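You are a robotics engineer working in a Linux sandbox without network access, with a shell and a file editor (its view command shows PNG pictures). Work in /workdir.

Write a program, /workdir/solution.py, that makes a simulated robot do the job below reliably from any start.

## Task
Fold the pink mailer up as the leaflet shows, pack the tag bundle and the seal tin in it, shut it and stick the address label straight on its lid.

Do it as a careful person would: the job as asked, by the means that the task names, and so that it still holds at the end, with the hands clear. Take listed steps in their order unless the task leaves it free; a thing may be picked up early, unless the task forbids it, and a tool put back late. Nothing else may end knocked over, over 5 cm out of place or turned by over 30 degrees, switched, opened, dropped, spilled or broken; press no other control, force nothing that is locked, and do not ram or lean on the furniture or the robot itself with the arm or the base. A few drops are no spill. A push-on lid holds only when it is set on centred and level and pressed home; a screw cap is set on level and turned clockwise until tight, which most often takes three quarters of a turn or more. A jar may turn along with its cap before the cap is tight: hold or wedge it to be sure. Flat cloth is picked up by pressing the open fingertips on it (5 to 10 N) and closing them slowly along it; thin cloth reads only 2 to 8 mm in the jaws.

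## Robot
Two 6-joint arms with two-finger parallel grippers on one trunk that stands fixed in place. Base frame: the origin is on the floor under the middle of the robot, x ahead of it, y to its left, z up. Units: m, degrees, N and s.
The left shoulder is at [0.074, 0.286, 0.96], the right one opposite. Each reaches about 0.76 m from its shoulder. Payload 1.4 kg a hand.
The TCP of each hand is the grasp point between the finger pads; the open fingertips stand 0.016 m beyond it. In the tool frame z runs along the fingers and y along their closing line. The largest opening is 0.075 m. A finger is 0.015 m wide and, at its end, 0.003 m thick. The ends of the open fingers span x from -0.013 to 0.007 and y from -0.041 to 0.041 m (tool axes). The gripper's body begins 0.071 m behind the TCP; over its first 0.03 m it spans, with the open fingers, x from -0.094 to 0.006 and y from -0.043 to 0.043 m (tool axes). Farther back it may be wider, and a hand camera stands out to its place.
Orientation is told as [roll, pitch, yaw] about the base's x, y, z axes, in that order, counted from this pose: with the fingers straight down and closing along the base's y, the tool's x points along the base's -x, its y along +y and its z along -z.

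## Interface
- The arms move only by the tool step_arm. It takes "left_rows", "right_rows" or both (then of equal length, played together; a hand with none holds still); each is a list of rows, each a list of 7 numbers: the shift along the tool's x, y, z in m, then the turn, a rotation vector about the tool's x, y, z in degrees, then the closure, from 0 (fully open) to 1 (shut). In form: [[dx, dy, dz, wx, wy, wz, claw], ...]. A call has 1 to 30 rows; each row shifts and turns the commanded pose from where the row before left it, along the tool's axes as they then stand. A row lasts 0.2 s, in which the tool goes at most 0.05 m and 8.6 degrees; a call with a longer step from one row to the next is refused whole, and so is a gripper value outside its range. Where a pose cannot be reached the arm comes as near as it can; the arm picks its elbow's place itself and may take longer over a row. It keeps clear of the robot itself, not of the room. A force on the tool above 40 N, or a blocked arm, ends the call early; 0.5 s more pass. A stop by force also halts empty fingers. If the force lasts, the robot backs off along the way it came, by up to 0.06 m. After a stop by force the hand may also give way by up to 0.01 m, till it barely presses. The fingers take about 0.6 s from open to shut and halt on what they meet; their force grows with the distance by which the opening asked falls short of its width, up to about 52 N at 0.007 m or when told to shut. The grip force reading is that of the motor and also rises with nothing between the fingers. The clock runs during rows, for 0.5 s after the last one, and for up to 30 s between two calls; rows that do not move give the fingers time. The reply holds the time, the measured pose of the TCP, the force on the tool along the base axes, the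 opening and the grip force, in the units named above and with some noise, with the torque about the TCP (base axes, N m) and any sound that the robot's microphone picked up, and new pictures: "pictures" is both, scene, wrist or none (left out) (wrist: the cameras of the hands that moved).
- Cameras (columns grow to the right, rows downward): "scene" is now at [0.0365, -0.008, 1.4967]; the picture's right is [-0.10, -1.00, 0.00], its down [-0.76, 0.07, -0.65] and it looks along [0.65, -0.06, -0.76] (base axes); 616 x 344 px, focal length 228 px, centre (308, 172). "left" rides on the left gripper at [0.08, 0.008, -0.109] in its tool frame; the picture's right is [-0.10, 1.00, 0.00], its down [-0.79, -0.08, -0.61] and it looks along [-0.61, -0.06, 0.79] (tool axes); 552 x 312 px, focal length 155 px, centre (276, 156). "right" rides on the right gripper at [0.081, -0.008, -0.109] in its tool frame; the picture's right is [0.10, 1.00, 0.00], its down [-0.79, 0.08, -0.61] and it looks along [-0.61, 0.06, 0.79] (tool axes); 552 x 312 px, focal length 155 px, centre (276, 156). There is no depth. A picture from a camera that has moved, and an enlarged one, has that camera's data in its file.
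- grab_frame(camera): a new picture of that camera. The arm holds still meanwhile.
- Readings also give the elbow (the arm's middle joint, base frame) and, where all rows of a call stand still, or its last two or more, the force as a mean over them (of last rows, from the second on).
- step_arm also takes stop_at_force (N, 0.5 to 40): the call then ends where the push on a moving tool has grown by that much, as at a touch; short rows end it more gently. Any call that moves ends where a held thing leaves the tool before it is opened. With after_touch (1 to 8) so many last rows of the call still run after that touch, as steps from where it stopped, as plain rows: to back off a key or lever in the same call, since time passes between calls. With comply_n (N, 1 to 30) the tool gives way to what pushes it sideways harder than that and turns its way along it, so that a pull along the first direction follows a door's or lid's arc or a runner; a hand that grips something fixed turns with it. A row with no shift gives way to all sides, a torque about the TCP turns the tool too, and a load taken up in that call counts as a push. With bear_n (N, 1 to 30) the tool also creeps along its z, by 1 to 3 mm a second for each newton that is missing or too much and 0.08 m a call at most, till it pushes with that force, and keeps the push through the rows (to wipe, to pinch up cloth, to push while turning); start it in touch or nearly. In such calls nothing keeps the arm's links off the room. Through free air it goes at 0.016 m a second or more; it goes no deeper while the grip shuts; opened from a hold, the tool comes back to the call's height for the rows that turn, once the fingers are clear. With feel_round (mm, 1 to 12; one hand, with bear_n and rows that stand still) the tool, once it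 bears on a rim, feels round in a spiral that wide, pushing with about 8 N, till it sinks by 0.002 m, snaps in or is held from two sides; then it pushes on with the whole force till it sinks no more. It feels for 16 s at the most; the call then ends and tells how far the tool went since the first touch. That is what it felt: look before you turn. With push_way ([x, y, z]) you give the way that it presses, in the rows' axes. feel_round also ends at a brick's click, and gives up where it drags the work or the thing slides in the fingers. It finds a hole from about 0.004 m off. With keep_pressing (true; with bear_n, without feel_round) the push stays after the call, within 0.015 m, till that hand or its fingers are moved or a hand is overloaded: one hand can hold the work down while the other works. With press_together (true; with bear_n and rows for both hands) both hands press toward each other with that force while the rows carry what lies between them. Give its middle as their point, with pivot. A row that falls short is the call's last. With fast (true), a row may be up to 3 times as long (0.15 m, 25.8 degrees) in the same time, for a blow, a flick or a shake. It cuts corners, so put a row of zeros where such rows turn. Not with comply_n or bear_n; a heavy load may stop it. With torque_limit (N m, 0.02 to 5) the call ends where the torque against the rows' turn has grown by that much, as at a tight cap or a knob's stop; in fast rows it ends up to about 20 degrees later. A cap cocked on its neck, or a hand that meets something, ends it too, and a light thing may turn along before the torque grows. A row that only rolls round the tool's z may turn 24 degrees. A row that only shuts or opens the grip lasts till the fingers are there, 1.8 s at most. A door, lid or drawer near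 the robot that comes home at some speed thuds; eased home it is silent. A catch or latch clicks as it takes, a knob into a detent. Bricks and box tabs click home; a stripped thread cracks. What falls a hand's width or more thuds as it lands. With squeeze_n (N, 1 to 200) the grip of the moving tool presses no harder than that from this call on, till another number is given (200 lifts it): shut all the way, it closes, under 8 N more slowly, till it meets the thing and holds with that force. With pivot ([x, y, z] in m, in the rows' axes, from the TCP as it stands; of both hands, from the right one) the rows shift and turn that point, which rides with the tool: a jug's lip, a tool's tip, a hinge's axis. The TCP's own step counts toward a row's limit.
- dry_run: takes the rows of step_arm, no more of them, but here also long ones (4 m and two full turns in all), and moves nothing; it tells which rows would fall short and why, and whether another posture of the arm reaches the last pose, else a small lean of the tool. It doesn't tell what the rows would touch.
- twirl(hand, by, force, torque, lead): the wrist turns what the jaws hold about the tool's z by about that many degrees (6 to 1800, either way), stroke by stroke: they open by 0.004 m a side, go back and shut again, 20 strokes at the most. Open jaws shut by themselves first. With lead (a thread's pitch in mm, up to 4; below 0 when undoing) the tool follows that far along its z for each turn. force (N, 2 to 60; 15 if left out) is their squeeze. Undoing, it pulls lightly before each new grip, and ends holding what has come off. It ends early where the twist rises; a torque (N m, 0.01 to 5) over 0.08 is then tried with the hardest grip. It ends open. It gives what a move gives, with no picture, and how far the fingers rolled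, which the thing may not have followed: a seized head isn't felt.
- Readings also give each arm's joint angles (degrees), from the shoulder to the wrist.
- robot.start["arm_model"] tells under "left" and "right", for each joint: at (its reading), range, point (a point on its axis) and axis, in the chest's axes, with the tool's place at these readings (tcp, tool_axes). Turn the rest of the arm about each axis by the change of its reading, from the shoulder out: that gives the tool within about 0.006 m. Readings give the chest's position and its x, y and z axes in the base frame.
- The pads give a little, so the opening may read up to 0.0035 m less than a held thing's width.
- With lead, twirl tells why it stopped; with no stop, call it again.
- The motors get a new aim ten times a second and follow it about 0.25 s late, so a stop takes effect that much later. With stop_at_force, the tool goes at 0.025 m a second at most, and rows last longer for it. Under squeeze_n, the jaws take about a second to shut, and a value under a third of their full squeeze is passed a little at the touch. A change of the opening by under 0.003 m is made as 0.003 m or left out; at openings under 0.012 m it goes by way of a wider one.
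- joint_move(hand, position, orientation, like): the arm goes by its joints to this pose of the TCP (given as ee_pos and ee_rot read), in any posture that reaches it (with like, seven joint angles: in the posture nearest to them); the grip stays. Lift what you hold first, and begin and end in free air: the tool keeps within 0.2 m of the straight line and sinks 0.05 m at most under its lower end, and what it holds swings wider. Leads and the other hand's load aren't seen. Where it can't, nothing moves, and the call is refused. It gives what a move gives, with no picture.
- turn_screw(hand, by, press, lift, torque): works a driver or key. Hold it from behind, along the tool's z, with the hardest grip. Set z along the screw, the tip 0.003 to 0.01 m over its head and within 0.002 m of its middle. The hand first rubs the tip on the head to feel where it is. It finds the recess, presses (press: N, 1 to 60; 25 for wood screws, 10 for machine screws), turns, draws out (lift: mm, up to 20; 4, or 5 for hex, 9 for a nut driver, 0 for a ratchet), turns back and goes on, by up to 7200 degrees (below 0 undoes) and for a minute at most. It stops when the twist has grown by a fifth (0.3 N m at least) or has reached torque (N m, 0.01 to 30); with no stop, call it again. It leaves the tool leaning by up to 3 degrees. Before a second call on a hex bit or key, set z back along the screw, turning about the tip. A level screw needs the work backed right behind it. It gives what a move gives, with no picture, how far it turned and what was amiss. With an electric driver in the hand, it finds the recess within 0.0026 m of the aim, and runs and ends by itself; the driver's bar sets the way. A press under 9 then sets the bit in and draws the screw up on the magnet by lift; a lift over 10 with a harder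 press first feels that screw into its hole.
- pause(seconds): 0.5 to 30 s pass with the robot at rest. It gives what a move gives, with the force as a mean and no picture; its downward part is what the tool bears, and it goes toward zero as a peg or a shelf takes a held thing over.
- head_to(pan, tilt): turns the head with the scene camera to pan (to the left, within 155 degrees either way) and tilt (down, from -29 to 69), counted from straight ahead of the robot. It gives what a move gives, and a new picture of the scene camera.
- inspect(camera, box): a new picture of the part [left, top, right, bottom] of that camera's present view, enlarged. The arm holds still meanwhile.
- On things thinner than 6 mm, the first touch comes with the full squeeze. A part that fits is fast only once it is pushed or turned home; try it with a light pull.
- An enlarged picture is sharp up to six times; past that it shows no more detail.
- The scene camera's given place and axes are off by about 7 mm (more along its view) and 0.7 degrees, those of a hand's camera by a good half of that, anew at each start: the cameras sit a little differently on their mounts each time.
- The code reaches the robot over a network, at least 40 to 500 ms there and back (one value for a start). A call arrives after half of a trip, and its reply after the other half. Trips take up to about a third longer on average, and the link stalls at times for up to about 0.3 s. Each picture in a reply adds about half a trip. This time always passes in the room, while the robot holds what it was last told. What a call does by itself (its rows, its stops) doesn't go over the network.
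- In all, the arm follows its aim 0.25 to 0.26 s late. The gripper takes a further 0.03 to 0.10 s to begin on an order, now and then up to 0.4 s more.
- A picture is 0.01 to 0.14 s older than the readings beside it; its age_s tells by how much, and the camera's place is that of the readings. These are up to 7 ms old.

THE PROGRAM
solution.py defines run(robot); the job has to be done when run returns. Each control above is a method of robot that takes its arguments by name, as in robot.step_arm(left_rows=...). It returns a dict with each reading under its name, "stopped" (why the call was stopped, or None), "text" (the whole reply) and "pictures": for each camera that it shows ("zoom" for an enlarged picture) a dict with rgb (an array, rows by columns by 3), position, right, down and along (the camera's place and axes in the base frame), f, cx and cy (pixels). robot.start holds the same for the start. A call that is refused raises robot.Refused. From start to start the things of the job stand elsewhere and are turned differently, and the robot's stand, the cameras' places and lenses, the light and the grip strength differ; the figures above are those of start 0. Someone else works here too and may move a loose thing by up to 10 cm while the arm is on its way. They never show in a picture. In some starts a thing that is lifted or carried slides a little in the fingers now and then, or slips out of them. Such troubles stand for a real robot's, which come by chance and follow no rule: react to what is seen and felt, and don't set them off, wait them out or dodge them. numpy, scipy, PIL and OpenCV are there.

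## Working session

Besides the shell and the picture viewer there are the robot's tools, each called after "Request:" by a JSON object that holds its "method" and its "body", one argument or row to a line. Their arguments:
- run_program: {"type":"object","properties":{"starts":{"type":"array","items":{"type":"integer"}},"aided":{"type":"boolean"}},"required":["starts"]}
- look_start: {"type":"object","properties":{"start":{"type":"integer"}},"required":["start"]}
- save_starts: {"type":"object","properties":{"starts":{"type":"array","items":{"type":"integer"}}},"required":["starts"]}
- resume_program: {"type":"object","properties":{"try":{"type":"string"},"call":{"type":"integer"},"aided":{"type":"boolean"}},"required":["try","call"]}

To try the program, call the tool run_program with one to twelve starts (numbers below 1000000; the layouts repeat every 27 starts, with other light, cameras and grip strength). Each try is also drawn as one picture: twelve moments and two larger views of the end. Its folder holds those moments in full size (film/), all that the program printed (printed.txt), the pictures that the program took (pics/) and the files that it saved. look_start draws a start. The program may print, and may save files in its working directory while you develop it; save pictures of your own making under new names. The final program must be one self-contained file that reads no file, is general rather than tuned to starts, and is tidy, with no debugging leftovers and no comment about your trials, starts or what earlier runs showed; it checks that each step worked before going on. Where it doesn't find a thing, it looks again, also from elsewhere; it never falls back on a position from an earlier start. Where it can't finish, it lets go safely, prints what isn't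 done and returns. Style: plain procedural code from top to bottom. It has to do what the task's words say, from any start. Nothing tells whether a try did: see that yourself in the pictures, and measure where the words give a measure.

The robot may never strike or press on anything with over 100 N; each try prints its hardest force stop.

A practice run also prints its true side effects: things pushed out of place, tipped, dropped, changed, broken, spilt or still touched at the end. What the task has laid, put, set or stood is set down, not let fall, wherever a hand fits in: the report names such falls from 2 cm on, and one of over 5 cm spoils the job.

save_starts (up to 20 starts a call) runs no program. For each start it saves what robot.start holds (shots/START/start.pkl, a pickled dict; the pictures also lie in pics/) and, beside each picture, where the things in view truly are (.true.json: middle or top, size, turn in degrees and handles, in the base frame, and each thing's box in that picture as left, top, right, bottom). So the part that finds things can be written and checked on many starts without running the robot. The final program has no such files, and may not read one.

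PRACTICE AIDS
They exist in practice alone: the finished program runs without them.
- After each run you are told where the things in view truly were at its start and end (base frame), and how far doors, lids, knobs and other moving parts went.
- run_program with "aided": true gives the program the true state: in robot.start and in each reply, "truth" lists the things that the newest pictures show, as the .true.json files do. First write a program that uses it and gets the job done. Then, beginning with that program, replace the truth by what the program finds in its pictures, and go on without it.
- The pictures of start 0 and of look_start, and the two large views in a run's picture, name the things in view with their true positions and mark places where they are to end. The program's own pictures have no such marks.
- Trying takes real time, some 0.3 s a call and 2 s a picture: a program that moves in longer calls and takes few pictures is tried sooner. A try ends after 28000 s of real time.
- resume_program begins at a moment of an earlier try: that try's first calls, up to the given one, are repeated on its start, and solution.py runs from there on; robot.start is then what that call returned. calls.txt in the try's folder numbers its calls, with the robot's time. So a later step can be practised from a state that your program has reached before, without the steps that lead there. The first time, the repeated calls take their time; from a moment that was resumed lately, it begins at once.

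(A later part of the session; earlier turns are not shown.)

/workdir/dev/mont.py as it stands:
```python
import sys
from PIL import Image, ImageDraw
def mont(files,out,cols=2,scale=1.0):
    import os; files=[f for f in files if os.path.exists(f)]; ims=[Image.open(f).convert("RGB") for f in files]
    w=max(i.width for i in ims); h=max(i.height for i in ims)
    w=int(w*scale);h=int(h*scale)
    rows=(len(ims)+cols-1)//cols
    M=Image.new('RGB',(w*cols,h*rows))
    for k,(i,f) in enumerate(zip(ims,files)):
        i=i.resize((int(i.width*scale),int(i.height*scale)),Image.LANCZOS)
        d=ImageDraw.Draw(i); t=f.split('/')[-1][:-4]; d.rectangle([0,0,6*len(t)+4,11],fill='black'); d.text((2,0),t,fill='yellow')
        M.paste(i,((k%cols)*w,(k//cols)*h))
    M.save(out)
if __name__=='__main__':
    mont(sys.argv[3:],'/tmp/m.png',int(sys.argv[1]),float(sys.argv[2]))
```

```bash
cd /workdir; cat src/g_room.py; cat dev/b.py dev/hooks.py dev/s.sh dev/f.sh dev/o.py
```

```text
#= Finding the things on the desk
BOARD_TOP=DESK+0.009
FEEDER_TOP=BOARD_TOP+0.075
def rectangle(left,right,near,far): return np.array([(left,near),(right,near),(right,far),(left,far)])/1000
def disc(radius): return np.array([turn(Z,a)[:2,0] for a in range(0,360,15)])*radius/1000
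def grid(centre,half,cell,z):
    steps=np.arange(-round(half/cell),round(half/cell)+1)*cell
    return np.dstack(np.broadcast_arrays(centre[0]+steps[:,None],centre[1]+steps,z))
def overhead(cam,image,points):
    """What an image of this camera shows at a grid of points."""
    uv=project(cam,points).astype('f4'); fine=np.linalg.norm(uv[len(uv)//2,1+len(uv)//2]-uv[len(uv)//2,len(uv)//2])
    return cv2.remap(blur(image.astype('f4'),max(0.3,fine/2.5)),uv,None,cv2.INTER_LINEAR)
def stencil(outline,hole,yaw,cell,size):
    """A kernel that averages over an outline, without its hole."""
    mask=np.zeros((2*size+1,2*size+1),'u1')
    for corners,value in ((outline,255),(hole,0)):
        if corners is not None: cv2.fillPoly(mask,[np.round(((corners@turn(Z,yaw)[:2,:2].T/cell*(1-0.5*cell/np.abs(corners).max())+size)[:,::-1])*16).astype('i4')],value,cv2.LINE_AA,4)
    return (mask/mask.sum()).astype('f4')
def colours(cam):
    """Maps of the white, pale, dark and teal parts of a picture, whatever the light."""
    red,blue,light=tints(cam['rgb']); wood=cam['wood']>0.5
    warmth,usual=(np.percentile((red-blue)[wood],70),np.median(light[wood])) if wood.mean()>0.03 else (0.38,115)
    white=ramp(warmth-red+blue,0.2,0.34)*ramp(light/usual,0.8,1.25)*(1-cam['pink'])
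    pale=ramp(-red-blue,-0.14,-0.09)*ramp(red,-0.06,0)*(1-cam['wood'])*ramp(light/usual,0.4,0.7)
    return dict(white=white,pale=pale,dark=ramp(-light/usual,-0.85,-0.6),teal=ramp(-red,0.02,0.14)*ramp(-blue,-0.16,-0.08))
# Each thing's symmetry, and its looks from above as (colour, weight, outline, hole).
LOOKS={'label':(360,[('white',1,rectangle(-30,30,-42.5,42.5),None),('white',-0.6,rectangle(-38,38,-50,50),rectangle(-30,30,-42.5,42.5)),('dark',0.7,rectangle(-58,58,-16,98),rectangle(-32,32,-44,44))]),
'tag bundle':(180,[('white',1.3,rectangle(-38,38,-21,21),None),('white',-1.3,rectangle(-46,46,-29,29),rectangle(-38,38,-21,21))]),
'seal tin':(1,[('teal',2.2,disc(21),None),('teal',-2.2,disc(32),disc(23))])}
LOOKS['stuck label']=(180,[(colour,1.3*np.sign(weight),*area) for colour,weight,*area in LOOKS['label'][1][:2]])
LOOKS['packed tag bundle']=(180,[('pale',*layer[1:]) for layer in LOOKS['tag bundle'][1]])
def search(name,cam,centre,half,cell,yaws):
    layers=LOOKS[name][1]; size=int(max(np.linalg.norm(layer[2],axis=1).max() for layer in layers)/cell)+2; points=grid(centre,half+size*cell,cell,centre[2])
    maps=colours(cam); views={colour:overhead(cam,maps[colour],points) for colour,*_ in layers}; points=points[size:-size,size:-size]; options=[]
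    for yaw in yaws:
        score=sum(weight*cv2.matchTemplate(views[colour],stencil(outline,hole,yaw,cell,size),cv2.TM_CCORR) for colour,weight,outline,hole in layers)
        score=blur(score,0.002/cell); options.append((-score.max(),dict(p=points.reshape(-1,3)[score.argmax()],R=turn(Z,yaw),score=score.max())))
    return cheapest(options)[1]
def locate(name,cam,centre,half):
    """The place near centre that looks most like this thing, with a score near 1 if it is there."""
    symmetry=LOOKS[name][0]; rough=search(name,cam,centre,half,0.003,range(0,symmetry,10))
    return search(name,cam,rough['p'],0.008,0.001,heading(rough['R'])+np.arange(-9,10,1.5)*(symmetry>1) if symmetry>1 else [0])
def placed(thing,points): return thing['p']+points@thing['R'].T
def block(xs,ys,zs): return np.array([(x,y,z) for x in xs for y in ys for z in zs],float)/1000
def place_feeder(label):
    """Note the feeder, which stands under the label's inner end, and the label's sticky free end."""
    sides=np.linspace(-60,60,9); points=block(sides,sides+41,(0,-20,-40,-60)); shell=(np.abs(points[:,:2]-[0,0.041]).max(1)>0.059)|(points[:,2]==0)
    end=np.r_[block(range(-36,37,12),[-26],[0]),block(range(-30,31,10),[-42],[0])]
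    S['label']=label; S['feeder']=thick(placed(label,points[shell]),0.002); S['room']=np.r_[S['fixed'],S['feeder'],thick(placed(label,end),0.003)]
def front_edge(cam):
    """The desk's front edge, as its inward normal and that normal's product with its points."""
    light=tints(cam['rgb'])[2]; top=cam['wood']*ramp(light/np.median(light[cam['wood']>0.5]),0.55,0.75)
    points=grid((0.45,0),0.45,0.002,DESK)[50:250,50::3]; wood,pink=overhead(cam,top,points),overhead(cam,cam['pink'],points); found=[]
    for j in range(wood.shape[1]):
        i=np.argmax(np.convolve(wood[:,j],np.ones(15)/15,'valid')>0.8)
        if i>10 and pink[i-10:i+5,j].mean()<0.2 and wood[i-10:i-4,j].max()<0.3: found.append(points[i+8,j]-X*0.002*(wood[i-6:i+9,j].sum()-0.5))
    if len(found)<12: raise RuntimeError('found no edge of the desk')
    found=np.array(found); pairs=np.random.default_rng(0).integers(len(found),size=(200,2))
    normals=[unit(np.cross(found[max(pair)]-found[min(pair)],Z)) for pair in pairs if pair[0]!=pair[1]]; starts=[found[a] for a,b in pairs if a!=b]
    on_line=max((np.abs((found-start)@normal)<0.003 for normal,start in zip(normals,starts)),key=np.sum)
    slope,at=np.polyfit(found[on_line,1],found[on_line,0],1); normal=unit([1,-slope,0])
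    # A dark moulding carries the top on beyond the veneer.
    return normal,normal[0]*at-0.057
def inside_edge(points): return points@S['edge'][0]-S['edge'][1]
def on_board(points,margin=0.):
    local=(points-S['label']['p'])@S['label']['R']
    return (np.abs(local[...,0])<0.087-margin)&(np.abs(local[...,1]+0.045)<0.162-margin)
def map_desk(cam):
    """Note how much room each place on the desk has, and where things stand in the hands' way."""
    points=grid((0.4,0),0.7,0.005,DESK); label=S['label']
    bare=(overhead(cam,cam['wood'],points)>0.4)|(overhead(cam,cv2.dilate(silhouette(frames(S['box']),cam),np.ones((7,7))),points)>0.1)|(inside_edge(points)<0.2)
    clutter=cv2.morphologyEx((~bare).astype('u1'),cv2.MORPH_OPEN,np.ones((4,4)))>0
    # The board's things hide the desk behind them, but nothing stands there.
    shade=np.zeros(cam['pink'].shape,'u1'); corners=placed(label,np.r_[block((-90,90),(-210,120),(-84,-55)),block((-65,65),(-45,105),[0])])
    cv2.fillConvexPoly(shade,cv2.convexHull(project(cam,corners).astype('i4')),1); clutter&=overhead(cam,cv2.dilate(shade,np.ones((5,5))),points)<0.1
    S['space']=distance_transform_edt(~(clutter|on_board(points)))*0.005
    rim=points[(np.abs(distance_transform_edt(clutter)-3)<0.5)&(np.abs(points[...,1])<0.62)&(points[...,0]<0.82)]; rim=rim[np.unique(np.round(rim/0.035),axis=0,return_index=True)[1]]
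    S['fixed']=np.concatenate([thick(rim+Z*z+X*0.2*z,0.02) for z in (0.02,0.07,0.12,0.17,0.22)])
    place_feeder(label)
def space(places):
    """The distance to the nearest thing on the desk, from places given as x + iy."""
    return sample(S['space'],np.stack([places.imag+0.7,places.real+0.3],-1)/0.005)
def snapshot(centre=None,half=0.):
    """A picture of the head camera: all of it, or enlarged to what lies within half of centre."""
    if centre is None: picture=S['robot'].grab_frame(camera='scene')['pictures']['scene']
    else: picture=enlarged(centre,half)
    cam=shifted(camera(picture),*S['head flaw'])
    return prepared(dict(cam,robot=robot_in(cam)))
def robot_in(cam):
    """A generous mask of where the arms and their mounting plate show in a picture."""
    mask=np.zeros(cam['rgb'].shape[:2],'u1'); cv2.fillConvexPoly(mask,project(cam,block((60,160),(-450,450),[865])[[0,1,3,2]]).astype('i4'),1)
    for hand in HANDS:
        balls=shape(hand,*where(hand),S[hand]['claw']); sizes=cam['f']*(balls[:,3]*1.4+0.016)/np.maximum((balls[:,:3]-cam['p'])@cam['R'][:,2],0.1)
        for (u,v),size in zip(np.clip(project(cam,balls[:,:3]),-9999,9999),sizes): cv2.circle(mask,(int(u),int(v)),int(size),1,-1)
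    return mask
def enlarged(centre,half):
    cam=S['head']; height,width=cam['rgb'].shape[:2]; tall=np.clip(cam['f']*half/((centre-cam['p'])@cam['R'][:,2]),height/12,height/2); size=np.array([tall*width/height,tall])
    middle=np.clip(project(cam,centre),size,[width,height]-size)
    return S['robot'].inspect(camera='scene',box=[int(v) for v in (*(middle-size),*(middle+size))])['pictures']['zoom']
def middle_of(box,cam):
    """Where to point the head camera, and how widely, to see all of the mailer."""
    points=card(box)[:,:3]; uv=project(cam,points); low,high=uv.min(0),uv.max(0); depth=(box['p']-cam['p'])@cam['R'][:,2]
    return cam['p']+depth*cam['R']@[*((low+high)/2-cam['centre'])/cam['f'],1],max((high-low)*[0.56,1])/2*depth/cam['f']+0.045
def find_mailer(box,cam):
    """Where on the desk a mailer in this state lies, from a wide picture."""
    points=grid((0.42,0.05),0.5,0.005,DESK); pink=cv2.morphologyEx((overhead(cam,cam['pink'],points)>0.5).astype('u1'),cv2.MORPH_OPEN,np.ones((5,5)))
    count,patches,sizes,_=cv2.connectedComponentsWithStats(pink)
    if count<2: raise RuntimeError('cannot see the mailer')
    centre=points[patches==1+sizes[1:,cv2.CC_STAT_AREA].argmax()].mean(0); box=dict(box,p=box['p']*Z+centre*[1,1,0])
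    options=[refined(state,cam,[0.03,0.03,8,0.01]+[0.01]*len(CREASES),(6,4,3))[0] for state in best_places(box,cam,0.16,range(0,360,5))[:6]]
    return max(options,key=lambda state:likeness(state,cam))
import sys,base64,pickle,glob,zlib,numpy as np
src=''.join(open(p).read() for p in sorted(glob.glob('/workdir/src/*.py')))+open('/workdir/dev/hooks.py').read()
for a in sys.argv[1:]:
    if a.endswith('.pkl'):
        n,tag,st=pickle.load(open(a,'rb')); print(a.split('/')[1],'resume at call',n); st['head']={k:st['head'][k] for k in ('p','R','f','centre')}
        st['packed']=set(st['packed']); st.setdefault('goods',{})
        for h in ('left','right'): st[h].pop('lens',0); st[h].setdefault('load',None)
        src+='BLOBS.append(%r)\n'%base64.b64encode(zlib.compress(pickle.dumps((n,tag,st))))
    elif a.endswith('.py'): src+=open(a).read()
    else: k,v=a.split('='); src+='DEV[%r]=%r\n'%(k,int(v) if v.isdigit() else v)
open('/workdir/solution.py','w').write(src); compile(src,'solution.py','exec')
import pickle,base64,time,os,traceback,sys
from PIL import Image
np.set_printoptions(precision=3,suppress=True,linewidth=190)
BLOBS=[]
DEV=dict(n=0,pic=0,skip=None,stop=None,truth=[],t=time.time())
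def log(*a):
    with open('log.txt','a') as f: print('[%d]'%DEV['n'],*a,file=f)
def log_if(c,*a):
    if c: log(*a)
class Counted:
    def __init__(s,robot): s._r=robot; s.start=robot.start; s.Refused=robot.Refused
    def __getattr__(s,name):
        def call(**kw):
            r=getattr(s._r,name)(**kw); DEV['n']+=1
            if isinstance(r,dict):
                if 'truth' in r and r.get('pictures'): DEV['truth']=r['truth']
                for l in r['text'].split('\n'):
                    if 'heard' in l: log('  SOUND',l)
                open('raw.txt','a').write('[%d] F %s %s %s\n'%(DEV['n'],[int(np.linalg.norm(r[h+'_ft_force'])) for h in HANDS if h+'_ft_force' in r],name,[l[:150] for l in r['text'].split('\n') if not re.match('(left|right|chest|head|t:)',l)]))
                if r.get('stopped'): log('  stopped:',r['stopped'][:90])
            return r
        return call
SHORT={n:''.join(w[0] for w in n.split()).upper() if ' ' in n else n for n in CREASES}; SHORT.update({'left wing':'LG','right wing':'RG'})
TN={'front':'front wall','back':'back wall','lid':'lid','tuck':'tuck flap'}
for w in HANDS: TN.update({w+' front ear':w+' front ear',w+' back ear':w+' back ear',w+' wall':w+' outer wall',w+' rim':w+' wall top',w+' lining':w+' inner wall',w+' wing':w+' lid wing'})
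def true_parts():
    T={t['name'].replace('pink mailer ',''):t for t in DEV['truth']}; m=T.get('pink mailer')
    if m and 'back wall' not in T and m['tilt']<3:
        kids=[n for n in ('left back ear','right back ear') if n in T]
        if kids:
            b=dict(lying_at(*m['centre'][:2],m['yaw']),**dict.fromkeys(CREASES,0)); b.update({n:T[n]['now'] for n in kids})
            def off(a): return sum((spot(dict(b,back=a),n,(109.4 if 'right' in n else -109.4),85.3)[2]-T[n]['centre'][2])**2+((spot(dict(b,back=a),n,(109.4 if 'right' in n else -109.4),85.3)-T[n]['centre'])@b['R'][:,1])**2 for n in kids)
            T['back wall']=dict(now=min(range(0,180),key=off)+0.01)
    return T
def true_text(box=None):
    T=true_parts(); s=''
    if 'pink mailer' in T: m=T['pink mailer']; s+='T(%d %d %d %d t%d) '%(*[round(1000*v) for v in m['centre']],m['yaw'],m['tilt'])
    for n in CREASES:
        t=T[TN[n]]['now'] if TN[n] in T else None; e=box[n] if box else None
        if (n in S['locked'] and box) or max(abs(t or 0),abs(e or 0))<3: continue
        s+=' %s %s'%(SHORT[n],'?' if t is None else '%.0f'%t)+('' if e is None or (t is not None and abs(e-t)<3.5) else '/%.0f'%e)
    return s
def save(im,tag):
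    DEV['pic']+=1; Image.fromarray(np.ascontiguousarray(im)).save('v%03d_%03d_%s.jpg'%(DEV['n'],DEV['pic'],tag),quality=88)
def light(cam): return {k:cam[k] for k in ('p','R','f','centre','rgb','robot') if k in cam}
def log_picture(cam,tag,box=None):
    im=np.array(cam['rgb'])
    if box:
        for u in visible_borders(box,cam)[1][::2]: cv2.circle(im,tuple(np.round(u).astype(int)),1,(0,255,0),-1)
    save(im,tag)
    if tag!='look': log('   ',tag,true_text())
def log_look(cam,guesses,ranges,tilt,quality):
    b=S['box']; log('  look (%d %d %d t%d) %.2f'%(*(b['p'][:2]*1000).round(),round(heading(b['R'])),round(tilt_of(b)),quality['share']),true_text(b)); log_picture(cam,'look',b)
    pickle.dump(dict(cam=light(cam),guesses=guesses,ranges=ranges,tilt=tilt,locked=set(S['locked']),truth=DEV['truth'],box=b),open('look%03d.pkl'%DEV['n'],'wb'))
def log_peek(tag='peek'):
    if DEV.get('peek',1): log_picture(snapshot(S['box']['p']+0.05*Z,0.15),tag)
def log_lag(hand,tag): log('    %s %s lag'%(tag,hand),(lag(hand)@S['box']['R']*1000).round().astype(int),'push %.1f'%np.linalg.norm(S[hand]['push']))
def log_survey(cam):
    T=true_parts(); L=S['label']; t=T.get('address label'); log('survey label',L['p'][:2],round(heading(L['R'])),'%.2f'%L['score'],t and (t['centre'][:2],t['yaw']),'edge',S['edge'][0][1].round(3),S['edge'][1].round(3))
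    if S['left']['flaws'] is not USUAL_FLAWS:
        im=np.array(cam['rgb']); z=snapshot(placed(L,np.array([0,-0.08,-0.04])),0.16); pickle.dump(dict(cam=light(cam),zoom=light(z),truth=DEV['truth'],box=S['box'],label=L),open('survey.pkl','wb'))
        for u in project(cam,S['room'][:,:3]): cv2.circle(im,tuple(np.round(u).astype(int)),1,(255,0,0),-1)
        cv2.line(im,*[tuple(project(cam,S['edge'][0]*S['edge'][1]+np.cross(Z,S['edge'][0])*y+Z*DESK).astype(int)) for y in (-0.3,0.4)],(0,255,255)); save(im,'room')
def log_sight(name,cam,thing):
    t=true_parts().get(name); log('  sight',name,(thing['p']*1000).round(),round(heading(thing['R'])),'%.2f'%thing['score'],t and ((np.array(t['centre'])*1000).round(),t['yaw'],t['tilt']))
    im=np.array(cam['rgb'])
    for u in project(cam,goods_balls(name,thing)[:,:3]-0.012*Z) if name in GOODS else project(cam,placed(thing,block((-30,0,30),(-42.5,0,42.5),[0]))): cv2.circle(im,tuple(np.round(np.clip(u,-999,9999)).astype(int)),1,(255,0,0),-1)
    save(im,'sight'); pickle.dump(dict(cam=light(cam),name=name,thing=thing,truth=DEV['truth'],label=S['label'],box=S['box']),open('sight%03d.pkl'%DEV['n'],'wb'))
def log_label(tag):
    cam=snapshot(S['box']['p']+0.06*Z,0.11); save(cam['rgb'],tag); T=true_parts(); t,m=T.get('address label'),T.get('pink mailer')
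    if t and m: log('  LABEL',tag,((np.array(t['centre'])-m['centre'])@turn(Z,m['yaw'])*1000).round(),'yaw',wrapped(t['yaw']-m['yaw'],180),'tilt',t['tilt'],t.get('foot_top_z'))
def log_flaws(views,before,flaws,count):
    log('flaws',count,flaws['left'][10:13]*1000,flaws['right'][10:13]*1000); pickle.dump(dict(views=[dict(v,cam=light(v['cam'])) for v in views],box=before),open('views.pkl','wb'))
def step(tag,action,*a,**k):
    if DEV['skip']:
        if DEV['skip']!=tag: return
        DEV['skip']=None
    st={k:v for k,v in S.items() if k not in('robot','reply')}; st['reply']={k:v for k,v in S['reply'].items() if k not in ('pictures','truth')}
    pickle.dump((DEV['n'],tag,st),open('mark_%s.pkl'%tag,'wb')); log('#### %s  t=%.0f real=%.0f'%(tag,S['reply'].get('t',0),time.time()-DEV['t']))
    if DEV['stop']==tag: raise KeyboardInterrupt
    action(*a,**k)
def run(robot):
    robot=Counted(robot)
    if BLOBS:
        import zlib
        DEV['n'],DEV['skip'],st=min((pickle.loads(zlib.decompress(base64.b64decode(b))) for b in BLOBS),key=lambda b:abs(b[2]['reply'].get('t',0)-robot.start.get('t',0))+sum(np.abs(np.subtract(b[2]['reply'][h+'_joint angles'],robot.start.get(h+'_joint angles',0))).sum() for h in HANDS)*('left_joint angles' in robot.start)); log('resumed',st['reply'].get('t'),robot.start.get('t')); S.update(st,robot=robot); S.setdefault('seen',True); S['head']['rgb']=np.zeros((344,616,3),'u1')
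    else: begin(robot)
    try: globals().get('experiment',dev_job)(); log('FINISHED real=%.0f'%(time.time()-DEV['t']))
    except KeyboardInterrupt: log('HALT')
    except Exception: log('FAILED',traceback.format_exc()[-(90 if 'could not' in traceback.format_exc()[-90:] else 700):])
    if DEV.get('away',1): robot.head_to(pan=150,tilt=-25)
def dev_job():
    for f in ('fold_up','pack_up','shut_up','label_up'):
        if f in globals(): globals()[f]()
_insist=insist
def insist(what,done,action,*a,**k):
    if DEV.get('once',1) and 'slide' not in what and 'turn' not in what and 'place' not in what: k['tries']=DEV.get('once',1)
    _insist(what,done,action,*a,**k)
#!/bin/bash
# usage: s.sh RUNGLOB... : short summary of each run
for g in "$@"; do for d in /workdir/runs/$g*/; do echo "=== $(basename $d) $(grep -c '' $d/calls.txt) calls"; python3 - $d <<'P'
import sys,re
L=open(sys.argv[1]+'log.txt').read().split('\n'); out=[]; tag=None; n=0
for l in L:
    m=re.match(r'\[(\d+)\] (.*)',l)
    if not m: continue
    t=m[2].strip()
    if t.startswith('####'): out.append(' %s@%s:'%(t.split()[1],m[1]))
    elif t.startswith('=='): out.append('n' if 'slide' in t or 'toward' in t else '*')
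    elif re.match('SNAG|STOP|FINISHED|FAILED|HALT|askew|LABEL end|stopped: stopped.*(force|blocked)',t): out.append(' <%s %s>'%(m[1],t[:70]))
    elif t.startswith('poor'): out.append('p')
    elif t.startswith('!!'): out.append('!')
    elif ' cost ' in t and float(t.split()[-1])>12: out.append('{%s}'%t.replace('the ','').replace(' cost',''))
print(re.sub('!+','!',''.join(out))); print(L[-3] if 'FAILED' in '\n'.join(L[-14:]) else '')
P
done; done
#!/bin/bash
# usage: f.sh RUN START from to
cut -c1-${C:-130} /workdir/runs/$1_start$2/log.txt | grep -v '^  \+[~^F]\|sight\|held thing' | awk -F'[][]' -v a=$3 -v b=$4 '$2>=a && $2<=b' | grep -v 'push the mailer\|== slide\|nudge' | sed 's/^\[\([0-9]*\)\] */\1 /'
import sys,time,pickle,glob,json,os
from PIL import Image
for p in sorted(glob.glob('/workdir/src/*.py')): exec(compile(open(p).read(),p,'exec'))
np.set_printoptions(precision=3,suppress=True,linewidth=190)
log=print
def mark(*a): pass
def draw(box,cam,k=1):
    im=cv2.resize(np.ascontiguousarray(cam['rgb']),None,fx=k,fy=k,interpolation=cv2.INTER_CUBIC)
    for u in visible_borders(box,cam)[1]: cv2.circle(im,tuple(np.round((u+0.5)*k-0.5).astype(int)),1,(0,255,0),-1)
    return im
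def sheet(ims,cols,path='/tmp/m.png',scale=1):
    ims=list(ims); ims+=[ims[0]*0]*(-len(ims)%cols); im=np.vstack([np.hstack(ims[k:k+cols]) for k in range(0,len(ims),cols)]); Image.fromarray(cv2.resize(im,None,fx=scale,fy=scale,interpolation=cv2.INTER_AREA)).save(path)
def why(hand,way,things=None):
    print('  reach',[int(reachable(hand,*p[:2])) for p in way]); print('  head',[int(1000*headroom(hand,*p[:3])) for p in way])
    if things is not None: print('  gap',[int(1000*gap(hand,*p[:3],things[k] if isinstance(things,list) else things)) for k,p in enumerate(way)])
    k=np.argmin([reachable(hand,*p[:2]) for p in way]); print('  worst q',k,joints(hand,way[k][0]-way[k][1]@TIP,way[k][1]))
def log_if(*a): pass
def restore(f):
    n,tag,st=pickle.load(open(f,'rb')); S.update(st)
def rel(p,R,*_): return '(%d,%d,%d l%d,%d x%d,%d,%d)'%(*((p-S['box']['p'])@S['box']['R']*1000),*(-R[:,2]@S['box']['R']*10)[:2].round(),*(R[:,0]@S['box']['R']*10).round())
def pic(f):
    j=json.load(open(f[:-4]+'.json')); j['rgb']=np.array(Image.open(f).convert('RGB')); return camera(j)
```

```bash
cd /workdir; ls runs/093_start11/ | grep -E '^v3[5-9]'; C=220 dev/f.sh 093 11 330 400; python3 dev/mont.py 2 0.9 runs/093_start11/v35*.jpg runs/093_start11/v36*.jpg runs/093_start11/v371*.jpg runs/093_start11/v381*.jpg
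```

```text
v356_032_peek.jpg
v364_033_look.jpg
v371_034_peek.jpg
v381_035_look.jpg
v388_036_look.jpg
v391_037_look.jpg
330 grip left front [-0.025 -0.088  0.   ] opening 0.0014
336 bend right lag [6 4 0] push 1.5
337 peek T(430 141 752 -78 t1)  front 81 back 75 RFE 144 RBE 77 LBE 92
344 look (445 141 -79 t0) 0.82 T(448 142 751 -79 t0)  front 46 back 76/80 lid -15/-19 RFE ?/88 RBE ?/77 LBE 92 LG 6/0
344 #### fleft  t=814 real=1262
344 == fold the left front ear
344 hold the front wall cost 3.6
344 fold the left front ear cost 0.2
349 grip right front [ 0.025 -0.088  0.   ] opening 0.0014
355 bend left lag [ 0  6 -3] push 1.5
356 peek T(442 143 753 -78 t1)  front 82 back 74 RFE 85 RBE 77 LFE 146 LBE 92
364 look (452 149 -78 t0) 0.78 T(456 150 751 -78 t0)  front 47 back 76 lid -14 RFE ?/86 RBE ?/76 LFE 86 LBE 92 LG 6/0
364 #### sleft  t=870 real=1367
364 == close the left side
364 close the left side cost 0.7
364 hold the mailer cost 17.9
369 grip right front [ 0.03  -0.088  0.   ] opening 0.0014
371 peek T(418 153 775 -90 t24)  front 64 back 74 lid -14 RFE 85 RBE 77 LFE 86 LBE 92
381 poor look 0.60 T(413 152 752 -90 t1)  front 90 back 72 lid -14 RFE 85 RBE 77 LFE 86 LBE 92
381 look (411 151 -89 t0) 0.60 T(413 152 752 -90 t1)  front 90 back 72 lid -14 RFE 85 RBE 77 LFE 86 LBE 92
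381 SNAG the side slipped off the finger
386 poor look 0.04 T(287 -456 874 156 t102)  front -10/80 back 71/122 lid ?/-11 RFE 84 RBE 76 LFE 85/95 LBE 91/127 LW -12/96 LL ?/15
388 look (813 466 88 t0) 0.15 T(287 -456 875 156 t102)  front -10/139 back 71/55 RFE 84 RBE 76 RW -0/8 LFE 85 LBE 91/106 LW -12/0
388 == close the left side
388 close the left side cost 0.7
388 hold the mailer cost 59719.8
388 SNAG found no room to hold the mailer
389 poor look 0.13 T(287 -457 875 156 t101)  front -10/143 back 71/49 RFE 84/89 RBE 76 RW -0/16 LFE 85/56 LBE 91/139 LW -12/0
391 look (819 467 96 t0) 0.16 T(287 -457 875 156 t101)  front -9/145 back 71/46 RFE 84 RBE 76 RW -0/17 RG -0/24 LFE 85/38 LBE 91/121 LW -11/0 LG ?/-7
391 FAILED         ^^^^^^^^^^^^^^^^^^^^^^^^^^^^^^^^^^^^^
```

View /tmp/m.png

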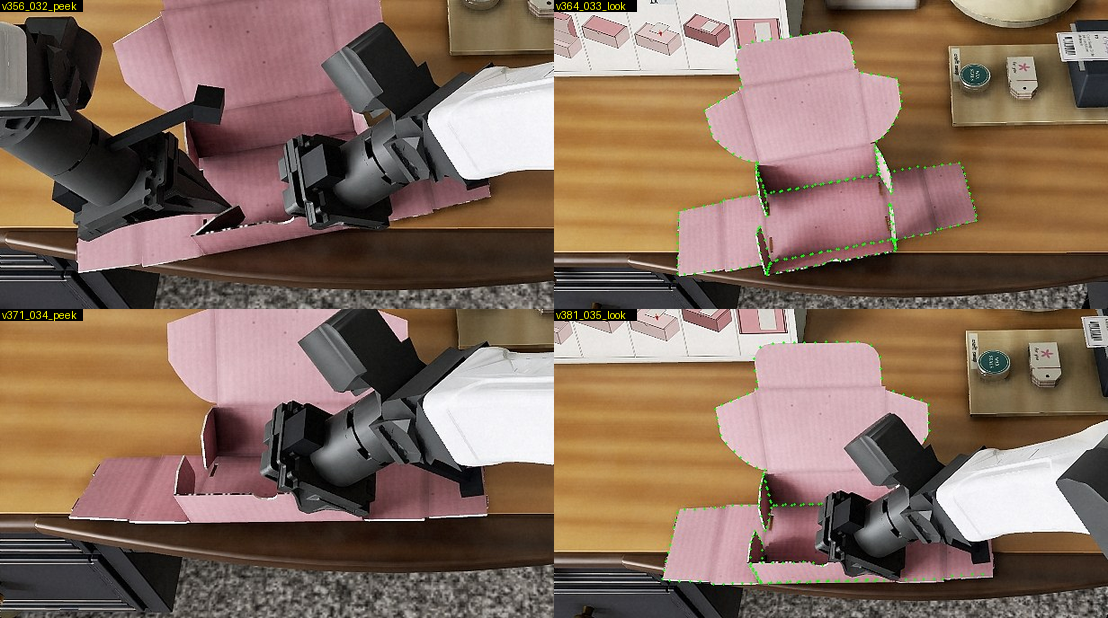

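```bash
cd /workdir; awk -F'[][]' '$2>=369 && $2<=387' runs/093_start11/raw.txt | cut -c1-260; grep -n "^\[3[78][0-9]\]" runs/093_start11/log.txt | grep -v look | cut -c1-200 | head -20; head -3 runs/093_start11/calls.txt; sed -n 370,380p runs/093_start11/calls.txt | cut -c1-200
```

```text
[369] F [1, 3] step_arm ['stops so far: 1, the hardest at 40 N']
[370] F [1, 5] step_arm ['stops so far: 1, the hardest at 40 N']
[371] F [] inspect ['3.37 times; it has an f, cx and cy of its own']
[372] F [3, 5] step_arm ['stops so far: 1, the hardest at 40 N']
[373] F [3, 5] step_arm ['stops so far: 1, the hardest at 40 N']
[374] F [1, 6] step_arm ['stops so far: 1, the hardest at 40 N']
[375] F [3, 6] step_arm ['stops so far: 1, the hardest at 40 N']
[376] F [4, 6] step_arm ['stops so far: 1, the hardest at 40 N']
[377] F [8, 6] step_arm ['stops so far: 1, the hardest at 40 N']
[378] F [7, 5] step_arm ['stops so far: 1, the hardest at 40 N']
[379] F [4, 6] step_arm ['stops so far: 1, the hardest at 40 N']
[380] F [6, 5] step_arm ['stops so far: 1, the hardest at 40 N']
[381] F [] inspect ['2.77 times; it has an f, cx and cy of its own']
[382] F [2, 3] step_arm ['stops so far: 1, the hardest at 40 N']
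[383] F [1, 1] step_arm ['stops so far: 1, the hardest at 40 N']
[384] F [2, 7] step_arm ['stops so far: 1, the hardest at 40 N']
[385] F [1, 4] step_arm ['stops so far: 1, the hardest at 40 N']
[386] F [] inspect ['2.73 times; it has an f, cx and cy of its own']
[387] F [] grab_frame ['taken']
133:[371]     peek T(418 153 775 -90 t24)  front 64 back 74 lid -14 RFE 85 RBE 77 LFE 86 LBE 92
136:[381] SNAG the side slipped off the finger
139:[388] == close the left side
140:[388] close the left side cost 0.7
141:[388] hold the mailer cost 59719.8
142:[388] SNAG found no room to hold the mailer
1 4.1 s step_arm
2 7.6 s step_arm
3 9.0 s head_to
370 889.9 s step_arm
371 890.3 s inspect
372 893.5 s step_arm
373 896.2 s step_arm
374 898.0 s step_arm
375 900.9 s step_arm
376 902.5 s step_arm
377 904.3 s step_arm
378 906.0 s step_arm
379 907.4 s step_arm
380 910.3 s step_arm
```

```bash
cd /workdir; dev/s.sh 093 | cut -c1-520
```

```text
=== 093_start0 622 calls
 ready@0: back@75:*nnn half@146:* front@163:* over@183:* bright@200:*{prop back wall 17.1} bleft@219:* lean@239:* fright@258:* fleft@277:* sleft@297:*{hold mailer 21.9} sright@348:*{hold mailer 14.8} tag@394:* sea@439:* wleft@470:* wright@488:* turn@506:*p lid@517:*p curl@539:*pp*p <621 FAILED             ^^^^^^^^^^^^^^^^^^^^^^^^^^^^^^^^^^^^^>
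RuntimeError: could not tuck the lid in
=== 093_start11 392 calls
 ready@0: back@75:*n <88 stopped: stopped in row 3 (left hand): the force on the tool passed it> <88 STOP []> <88 SNAG the arms were stopped: stopped in row 3 (left hand): the force on>nnnnnn half@216:* front@232:* over@251:* bright@268:*{prop back wall 13.5} bleft@286:* lean@306:* fright@326:* fleft@344:* sleft@364:*{hold mailer 17.9}p <381 SNAG the side slipped off the finger>p*{hold mailer 59719.8} <388 SNAG found no room to hold the mailer>p <391 FAILED         ^^^^^^^^^^^^^^^^^^^^^^^^^^^^^^^^^^^^^>
RuntimeError: could not close the left side
=== 093_start12 449 calls
 ready@0: back@76:*nnn half@151:* front@169:* over@188:* bright@207:* bleft@224:* lean@244:* fright@263:* fleft@280:* sleft@300:*{hold mailer 21.5} sright@352:*{hold mailer 12.2}*{hold mailer 12.2} <443 SNAG the side slipped off the finger> <448 FAILED        ^^^^^^^^^^^^^^^^^^^^^^^^^^^^^^^^^^^^^>
RuntimeError: could not close the right side
=== 093_start13 399 calls
 ready@0: back@77:*nn half@134:* front@151:* over@170:* bright@187:* bleft@206:* lean@226:* fright@245:* fleft@263:* sleft@281:*{hold mailer 23.1} sright@332:*{hold mailer 14.8} tag@377:*{pack tag bundle inf} <382 SNAG found no room to pack the tag bundle>*{pack tag bundle inf} <392 SNAG found no room to pack the tag bundle> <398 FAILED         ^^^^^^^^^^^^^^^^^^^^^^^^^^^^^^^^^^^^^>
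RuntimeError: could not pack the tag bundle
=== 093_start15 591 calls
 ready@0: back@76:*n half@119:* front@136:* over@154:* bright@174:*{prop back wall 18.1} bleft@192:*{prop back wall 13.0}* lean@231:** fright@259:* fleft@277:* sleft@296:*{hold mailer 20.1} sright@345:*{hold mailer 13.1}! tag@392:** sea@435:* wleft@468:* wright@486:** turn@522:** lid@543:*p*p <590 FAILED              ^^^^^^^^^^^^^^^^^^^^^^^^^^^^^^^^^^^^^>
RuntimeError: could not crease the lid
=== 093_start16 600 calls
 ready@0: back@75:*nn half@134:* front@150:* over@169:* bright@186:*{prop back wall 14.8} bleft@204:*{prop back wall 16.5} lean@221: fright@221:* fleft@239:* sleft@259:*{hold mailer 20.2} sright@311:*{hold mailer 15.3} tag@354:* sea@404:* wleft@437:* wright@455:* turn@473:** lid@495:*p curl@517:*pp*p <599 FAILED             ^^^^^^^^^^^^^^^^^^^^^^^^^^^^^^^^^^^^^>
RuntimeError: could not tuck the lid in
=== 093_start17 445 calls
 ready@0: back@75:*nnnnnn{tilt blank 25.5}! half@183:* front@199:* over@219:* bright@237:** bleft@265:* lean@285:* fright@304:* fleft@322:** sleft@351:*{hold mailer 18.7} sright@402:*{hold mailer 14.4} <418 SNAG the side slipped off the finger>*{hold mailer 14.4} <439 SNAG the side slipped off the finger> <444 FAILED        ^^^^^^^^^^^^^^^^^^^^^^^^^^^^^^^^^^^^^>
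RuntimeError: could not close the right side
=== 093_start2 420 calls
 ready@0: back@75:*nnn half@146:* front@162:* over@181:* bright@198:*{prop back wall 28.9} bleft@216:* lean@235:* fright@254:* fleft@272:* sleft@292:*{hold mailer 20.5} sright@344:* <393 STOP ['right hand out of reach, approached as far as the arm can: row > <393 SNAG the arms were stopped: out of reach> <398 stopped: stopped in row 1 (left hand): the arm was blocked (arm near t> <398 STOP []> <401 STOP ['right hand out of reach, approached as far as the arm can: row > <403 STOP ['right hand out of reach, approache
RuntimeError: could not close the right side
=== 093_start21 415 calls
 ready@0: back@76:*nn! half@133:* front@151:* over@170:*{hold mailer 12.4} bright@188:* bleft@208:* lean@228:* fright@248:* fleft@266:* sleft@286:*{hold mailer 19.8} sright@337:*{hold mailer 15.5} tag@383:**{slide tag bundle 61.1} <398 SNAG found no room to slide the tag bundle>*{slide tag bundle 60.9} <408 SNAG found no room to slide the tag bundle> <414 FAILED         ^^^^^^^^^^^^^^^^^^^^^^^^^^^^^^^^^^^^^>
RuntimeError: could not pack the tag bundle
=== 093_start26 716 calls
 ready@0: back@75:*n{push mailer 17.0}nnnnp half@168:* front@186:* over@205:* bright@225:*{prop back wall 14.0} bleft@243:* lean@263:* fright@282:* fleft@300:* sleft@320:*{hold mailer 16.5} sright@370:*{hold mailer 14.8}p tag@423:*{slide tag bundle 23.6}{slide tag bundle 12.3} <488 SNAG the tag bundle is not in the jaws>* sea@522:* <613 SNAG the seal tin could not be lined up>!* <709 SNAG the seal tin could not be lined up>! <715 FAILED           ^^^^^^^^^^^^^^^^^^^^^^^^^^^^^^^^^^^^^>
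RuntimeError: could not pack the seal tin
=== 093_start4 701 calls
 ready@0: back@76:*nnnp half@148:* front@166:* over@186:* bright@205:* bleft@225:*{prop back wall 30.1}** lean@275:* fright@294:* fleft@313:** sleft@342:*{hold mailer 20.6} sright@393:*{hold mailer 18.3}p! tag@439:**ppp sea@511:* <600 SNAG the seal tin could not be lined up>p* <694 SNAG the seal tin could not be lined up> <700 FAILED           ^^^^^^^^^^^^^^^^^^^^^^^^^^^^^^^^^^^^^>
RuntimeError: could not pack the seal tin
=== 093_start7 762 calls
 ready@0:n back@158:*n half@203:* front@221:* over@240:* bright@260:* bleft@279:* lean@299:* fright@318:* fleft@336:** sleft@366:*{hold mailer 19.1} sright@422:*{hold mailer 14.8} tag@466:*{slide tag bundle 12.2} <554 SNAG the tag bundle could not be lined up>!*{pack tag bundle 12.8} sea@588:* wleft@618:* wright@636:* turn@654:* lid@663:*p curl@684:*pp*p <761 FAILED             ^^^^^^^^^^^^^^^^^^^^^^^^^^^^^^^^^^^^^>
RuntimeError: could not tuck the lid in
```

```bash
cd /workdir; awk -F'[][]' '$2>=390 && $2<=412' runs/093_start2/raw.txt | cut -c1-330 | grep -v "step_arm \[\]$" | head -14; grep "^\[39[0-9]\] STOP" runs/093_start2/log.txt | cut -c1-400; awk -F'[][]' '$2>=543' runs/095_start15/log.txt | grep -v sight | cut -c1-230 | tail -22
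```

```text
[391] F [] inspect ['3.74 times; it has an f, cx and cy of its own']
[398] F [2, 1] step_arm ['stops so far: 1', 'stopped in row 1 (left hand): the arm was blocked (arm near the other arm); the commanded pose is now the measured one']
[399] F [2, 5] step_arm ['stops so far: 1']
[400] F [1, 3] step_arm ['stops so far: 1']
[401] F [2, 3] step_arm ['stops so far: 1']
[402] F [2, 2] step_arm ['stops so far: 1']
[403] F [2, 3] step_arm ['stops so far: 1']
[404] F [5, 2] step_arm ['stops so far: 1']
[405] F [0, 2] step_arm ['stops so far: 1']
[406] F [4, 2] step_arm ['stops so far: 1']
[407] F [3, 1] step_arm ['stops so far: 1']
[408] F [] inspect ['3.21 times; it has an f, cx and cy of its own']
[409] F [5, 1] step_arm ['stops so far: 1']
[410] F [3, 2] step_arm ['stops so far: 1']
[393] STOP ['right hand out of reach, approached as far as the arm can: row 3 (row 3: the arm would meet the other arm; short by 0.022 m and 0.0 degrees)']
[398] STOP []
[582] STOP ['left hand out of reach, approached as far as the arm can: row 1 (row 1: the arm would meet the other arm; short by 0.017 m and 5.0 degrees)']
[582] SNAG the arms were stopped: out of reach
[582] !! reach left [0.418 0.12  0.938] -1.7264421940916321 0.20642680351941278
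[583] SHORT row 1: the arm would meet the other arm; short by 0.003 m and 1.0 deg
[583] !! reach left [0.415 0.114 0.988] -22.35353076749213 0.21597763140260998
[584] STOP ['left hand out of reach, approached as far as the arm can: row 1 (row 1: the arm would meet the other arm; short by 0.026 m and 5.0 degrees)']
[584] !! reach left [0.418 0.119 0.938] -1.7061731657124852 0.20631448673840042
[585] SHORT row 1: the arm would meet the other arm; short by 0.004 m and 0.0 deg
[585] !! reach left [0.416 0.113 0.988] -22.625031580192143 0.21487785329906198
[586] STOP ['left hand out of reach, approached as far as the arm can: row 1 (row 1: the arm would meet the other arm; short by 0.039 m and 8.0 degrees)']
[586] !! reach left [0.418 0.119 0.938] -1.7061731657124852 0.20631448673840042
[587] SHORT row 1: the arm would meet the other arm; short by 0.004 m and 0.0 deg
[587] !! reach left [0.416 0.113 0.988] -22.625031580192143 0.21487785329906198
[588] STOP ['left hand out of reach, approached as far as the arm can: row 1 (row 1: the arm would meet the other arm; short by 0.04 m and 8.0 degrees)']
[589] SHORT row 1: the arm would meet the other arm; short by 0.01 m and 1.0 deg
[590] STOP ['right hand out of reach, approached as far as the arm can: row 1 (row 1: the arm would meet the other arm; short by 0.026 m and 1.0 degrees)']
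[591] SHORT row 1: the arm would meet the other arm; short by 0.01 m and 1.0 deg
[592] STOP ['right hand out of reach, approached as far as the arm can: row 1 (row 1: the arm would meet the other arm; short by 0.026 m and 1.0 degrees)']
[593] SHORT row 1: the arm would meet the other arm; short by 0.01 m and 1.0 deg
[594] STOP ['right hand out of reach, approached as far as the arm can: row 1 (row 1: the arm would meet the other arm; short by 0.026 m and 1.0 degrees)']
[595]   look (392 125 170 t0) 0.84 T(398 118 751 169 t0)  lid 2/5 tuck 38/32 RG 82 LG 87
[595] FAILED             ^^^^^^^^^^^^^^^^^^^^^^^^^^^^^^^^^^^^^
```

```bash
cd /workdir; for d in runs/093_start*; do echo "== $d"; awk '/#### (bleft|lean|fleft|sleft|sright)/{print "   " $3 ": " substr(last,1,0) last} /look \(/{last=$0; sub(/.*t[0-9]+\) /,"",last); gsub(/(lid|LG|RG|tuck) [^ ]* ?/,"",last)}' $d/log.txt | sed -n '1p;4,5p'; done
```

```text
== runs/093_start0
   bleft:  front 48 back 65 RBE ?/93 LBE -7/0 
   sleft:  front 48 back 76 RFE ?/96 RBE ?/92 LFE 88 LBE 94 
   sright:  RFE ?/95 RBE ?/95 
== runs/093_start11
   bleft:  front 46 back 68 RBE ?/76 
   sleft:  front 47 back 76 RFE ?/86 RBE ?/76 LFE 86 LBE 92 
== runs/093_start12
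   bleft:  front ?/46 back 67 RBE ?/84 LBE -9 
   sleft:  front 49 back 77 RFE ?/94 RBE ?/95 LFE 85 LBE 93 
   sright:  RFE ?/75 RBE ?/82 
== runs/093_start13
   bleft:  front 46 back 68/74 RBE ?/90 LBE -8 
   sleft:  front 46 back 76/81 RFE ?/98 RBE ?/81 LFE 90 LBE 93 
   sright:  RFE ?/95 RBE ?/84 
== runs/093_start15
   bleft:  front 45/41 back 65 RBE ?/94 LBE -8 
   sleft:  front 45 back 76 RFE ?/90 RBE ?/92 LFE 91 LBE 90 
   sright:  RFE ?/86 RBE ?/92 
== runs/093_start16
   bleft:  front 46 back 63/68 RBE ?/91 LBE -7/0 
   sleft:  front ?/45 back 77 RFE ?/88 RBE ?/87 LFE 85 LBE 94 
   sright:  RFE ?/85 RBE ?/94 
== runs/093_start17
   bleft:  front 47 back 77 RBE ?/64 LBE -6/0 
   sleft:  front 47 back 76 RFE ?/84 RBE ?/66 LFE 89 LBE 91 
   sright:  RFE ?/83 RBE ?/64 
== runs/093_start2
   bleft:  front 44 back 75 RBE ?/86 
   sleft:  front 48 back 73/78 RFE ?/90 RBE ?/86 LFE 89 LBE 92 
   sright:  RFE ?/90 RBE ?/87 
== runs/093_start21
   bleft:  front 45 back 67 RBE ?/92 LBE -7/0 
   sleft:  front 46 back 75 RFE 85/90 RBE ?/88 LFE 92 LBE 93 
   sright:  RFE 85 RBE ?/90 
== runs/093_start26
   bleft:  front 46 back 67 RBE ?/87 LBE -8/0 
   sleft:  front 47 back 75 RFE ?/82 RBE ?/86 LFE 87 LBE 94 
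   sright:  RFE ?/84 RBE ?/92 
== runs/093_start4
   bleft:  front 47 back 72 RBE ?/89 
   sleft:  front 48 back 74 RFE 86/95 RBE ?/90 LFE 87 LBE 91 
   sright:  RFE 86 RBE ?/90 
== runs/093_start7
   bleft:  front 45 back 66 RBE ?/91 LBE -8 
   sleft:  front 45 back 76 RFE ?/88 RBE ?/90 LFE 87 LBE 90 
   sright:  RFE ?/87 RBE ?/90 
```

```bash
cd /workdir; C=200 dev/f.sh 093 17 219 265; C=200 dev/f.sh 093 11 268 286;  C=200 dev/f.sh 093 4 225 275; C=200 dev/f.sh 093 15 192 259
```

```text
219 look (363 83 -78 t0) 0.88 T(377 77 751 -80 t0)  front ?/45 back 50 LG 16
219 #### over  t=436 real=618
219 == stand the back wall up
219 hold the mailer cost 3.2
219 bend the back wall over cost 2.9
224 hold right lag [-4  4  5] push 20.0
231 bend left lag [ 0 10 -3] push 3.9
232 peek T(377 77 751 -80 t0)  back 148 lid 16 RBE -18 LBE -18 LG 16
237 look (363 83 -78 t0) 0.90 T(377 77 751 -80 t0)  front ?/47 back 87 LBE -6/0 LG 16
237 #### bright  t=489 real=705
237 == fold the right back ear
237 == move the mailer into place
237 move the mailer cost 0.0
241 grip left front [-0.025 -0.088  0.   ] opening 0.0012
247 look (406 133 -86 t0) 0.90 T(422 126 751 -88 t0)  front 47 back 81 lid 5/0 LBE -6/0 LG 16
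247 prop the back wall cost 2.4
247 fold the right back ear cost 0.6
252 hold left lag [-1  0  1] push 14.0
258 bend right lag [-1 -7 -5] push 1.5
259 peek T(426 138 751 -82 t0)  front 47 back 74 lid 5 RBE 114 LBE -6
265 look (409 145 -81 t0) 0.83 T(426 138 751 -82 t0)  front 47 back 77 lid 5/0 RBE ?/64 LBE -6/0 LG 16
265 #### bleft  t=566 real=826
265 == fold the left back ear
265 prop the back wall cost 3.1
265 fold the left back ear cost 0.7
268 look (423 136 -79 t0) 0.81 T(426 136 751 -79 t0)  front 46 back 87 LBE -3 LG 9
268 #### bright  t=595 real=883
268 == fold the right back ear
268 prop the back wall cost 13.5
268 fold the right back ear cost 0.6
273 hold left lag [3 3 2] push 14.0
279 bend right lag [-4 -2 -4] push 1.5
280 peek T(430 142 751 -75 t0)  front 46 back 72 RBE 132
286 look (427 142 -76 t0) 0.81 T(430 142 751 -75 t0)  front 46 back 68 RBE ?/76 LG 6/10
286 #### bleft  t=648 real=964
286 == fold the left back ear
286 prop the back wall cost 6.2
286 fold the left back ear cost 0.5
225 look (430 215 -78 t0) 0.74 T(427 215 751 -79 t0)  front 47 back 72 lid 9/0 RBE ?/89 LG 15/21
225 #### bleft  t=526 real=713
225 == fold the left back ear
225 prop the back wall cost 30.1
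225 fold the left back ear cost 0.6
231 hold right lag [-2  3  4] push 14.0
237 bend left lag [  7 -13  -8] push 1.5
238 peek T(427 187 751 -65 t0)  front 47 back 92 lid 5 RBE 69 LBE 8 LG 36
245 look (426 187 -62 t0) 0.73 T(424 187 751 -63 t0)  front 47 back 88 lid 7/0 RBE ?/67 LBE 8/0 LG 19
245 == fold the left back ear
245 == move the mailer into place
245 move the mailer cost 0.0
249 grip left front [-0.025 -0.088  0.   ] opening 0.0013
255 look (431 211 -89 t0) 0.72 T(429 212 751 -89 t0)  front 48 back 82 lid 8/0 RBE ?/69 LBE 7 LG 19
255 prop the back wall cost 4.1
255 fold the left back ear cost 0.5
261 hold right lag [-2  1  3] push 14.0
267 bend left lag [-1 -4 -3] push 1.5
268 peek T(429 213 751 -89 t0)  front 47 back 71 lid 8 RBE 69 LBE 156 LG 19
275 look (432 212 -89 t0) 0.72 T(429 213 751 -89 t0)  front 47 back 71/78 lid 8/0 RBE ?/69 LBE 92 LG 19
275 #### lean  t=666 real=920
275 == lean the lid back
275 lean the lid back cost 5.3
192 look (392 178 -76 t0) 0.84 T(397 171 751 -77 t0)  front 45/41 back 65 RBE ?/94 LBE -8 LG 11
192 #### bleft  t=406 real=591
192 == fold the left back ear
192 prop the back wall cost 13.0
192 fold the left back ear cost 0.5
198 hold right lag [-2  5  5] push 14.0
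204 bend left lag [  7 -11  -1] push 1.5
205 peek T(405 141 751 -77 t0)  front 45 back 78 RBE 90 LBE 67 LG 46
212 look (400 148 -75 t0) 0.83 T(404 141 751 -77 t0)  front 45/41 back 85 RBE ?/88 LBE 37 LG 24/28
212 == fold the left back ear
212 prop the back wall cost 6.3
212 fold the left back ear cost 0.2
218 hold right lag [-3  3  5] push 14.0
223 bend left lag [-1 -3 -2] push 1.5
224 peek T(404 141 751 -77 t0)  front 45 back 72 RBE 90 LBE 154 LG 24
231 look (400 148 -75 t0) 0.81 T(404 141 751 -77 t0)  front 45/41 back 73 RBE ?/89 LBE 90 LG 24
231 #### lean  t=509 real=752
231 == lean the lid back
231 == move the mailer into place
231 move the mailer cost 0.0
235 grip left front [-0.025 -0.088  0.   ] opening 0.0012
241 look (408 179 -88 t0) 0.83 T(413 172 751 -89 t0)  front 45 back 74/78 RBE ?/93 LBE 90 LG 24
241 lean the lid back cost 4.5
245 grip right right back ear [ 0.112  0.084 -0.   ] opening 0.0009
251 bend left lag [ 2 -5  0] push 1.8
252 peek T(416 174 751 -91 t0)  front 45 back 82 lid -44 RBE 88 LG 24
259 look (412 181 -89 t0) 0.83 T(417 174 751 -90 t0)  front 45 back 81 lid -24 RBE ?/93 LBE 90 LG 24/27
259 #### fright  t=577 real=871
259 == fold the right front ear
259 hold the front wall cost 0.9
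259 fold the right front ear cost 0.2
```

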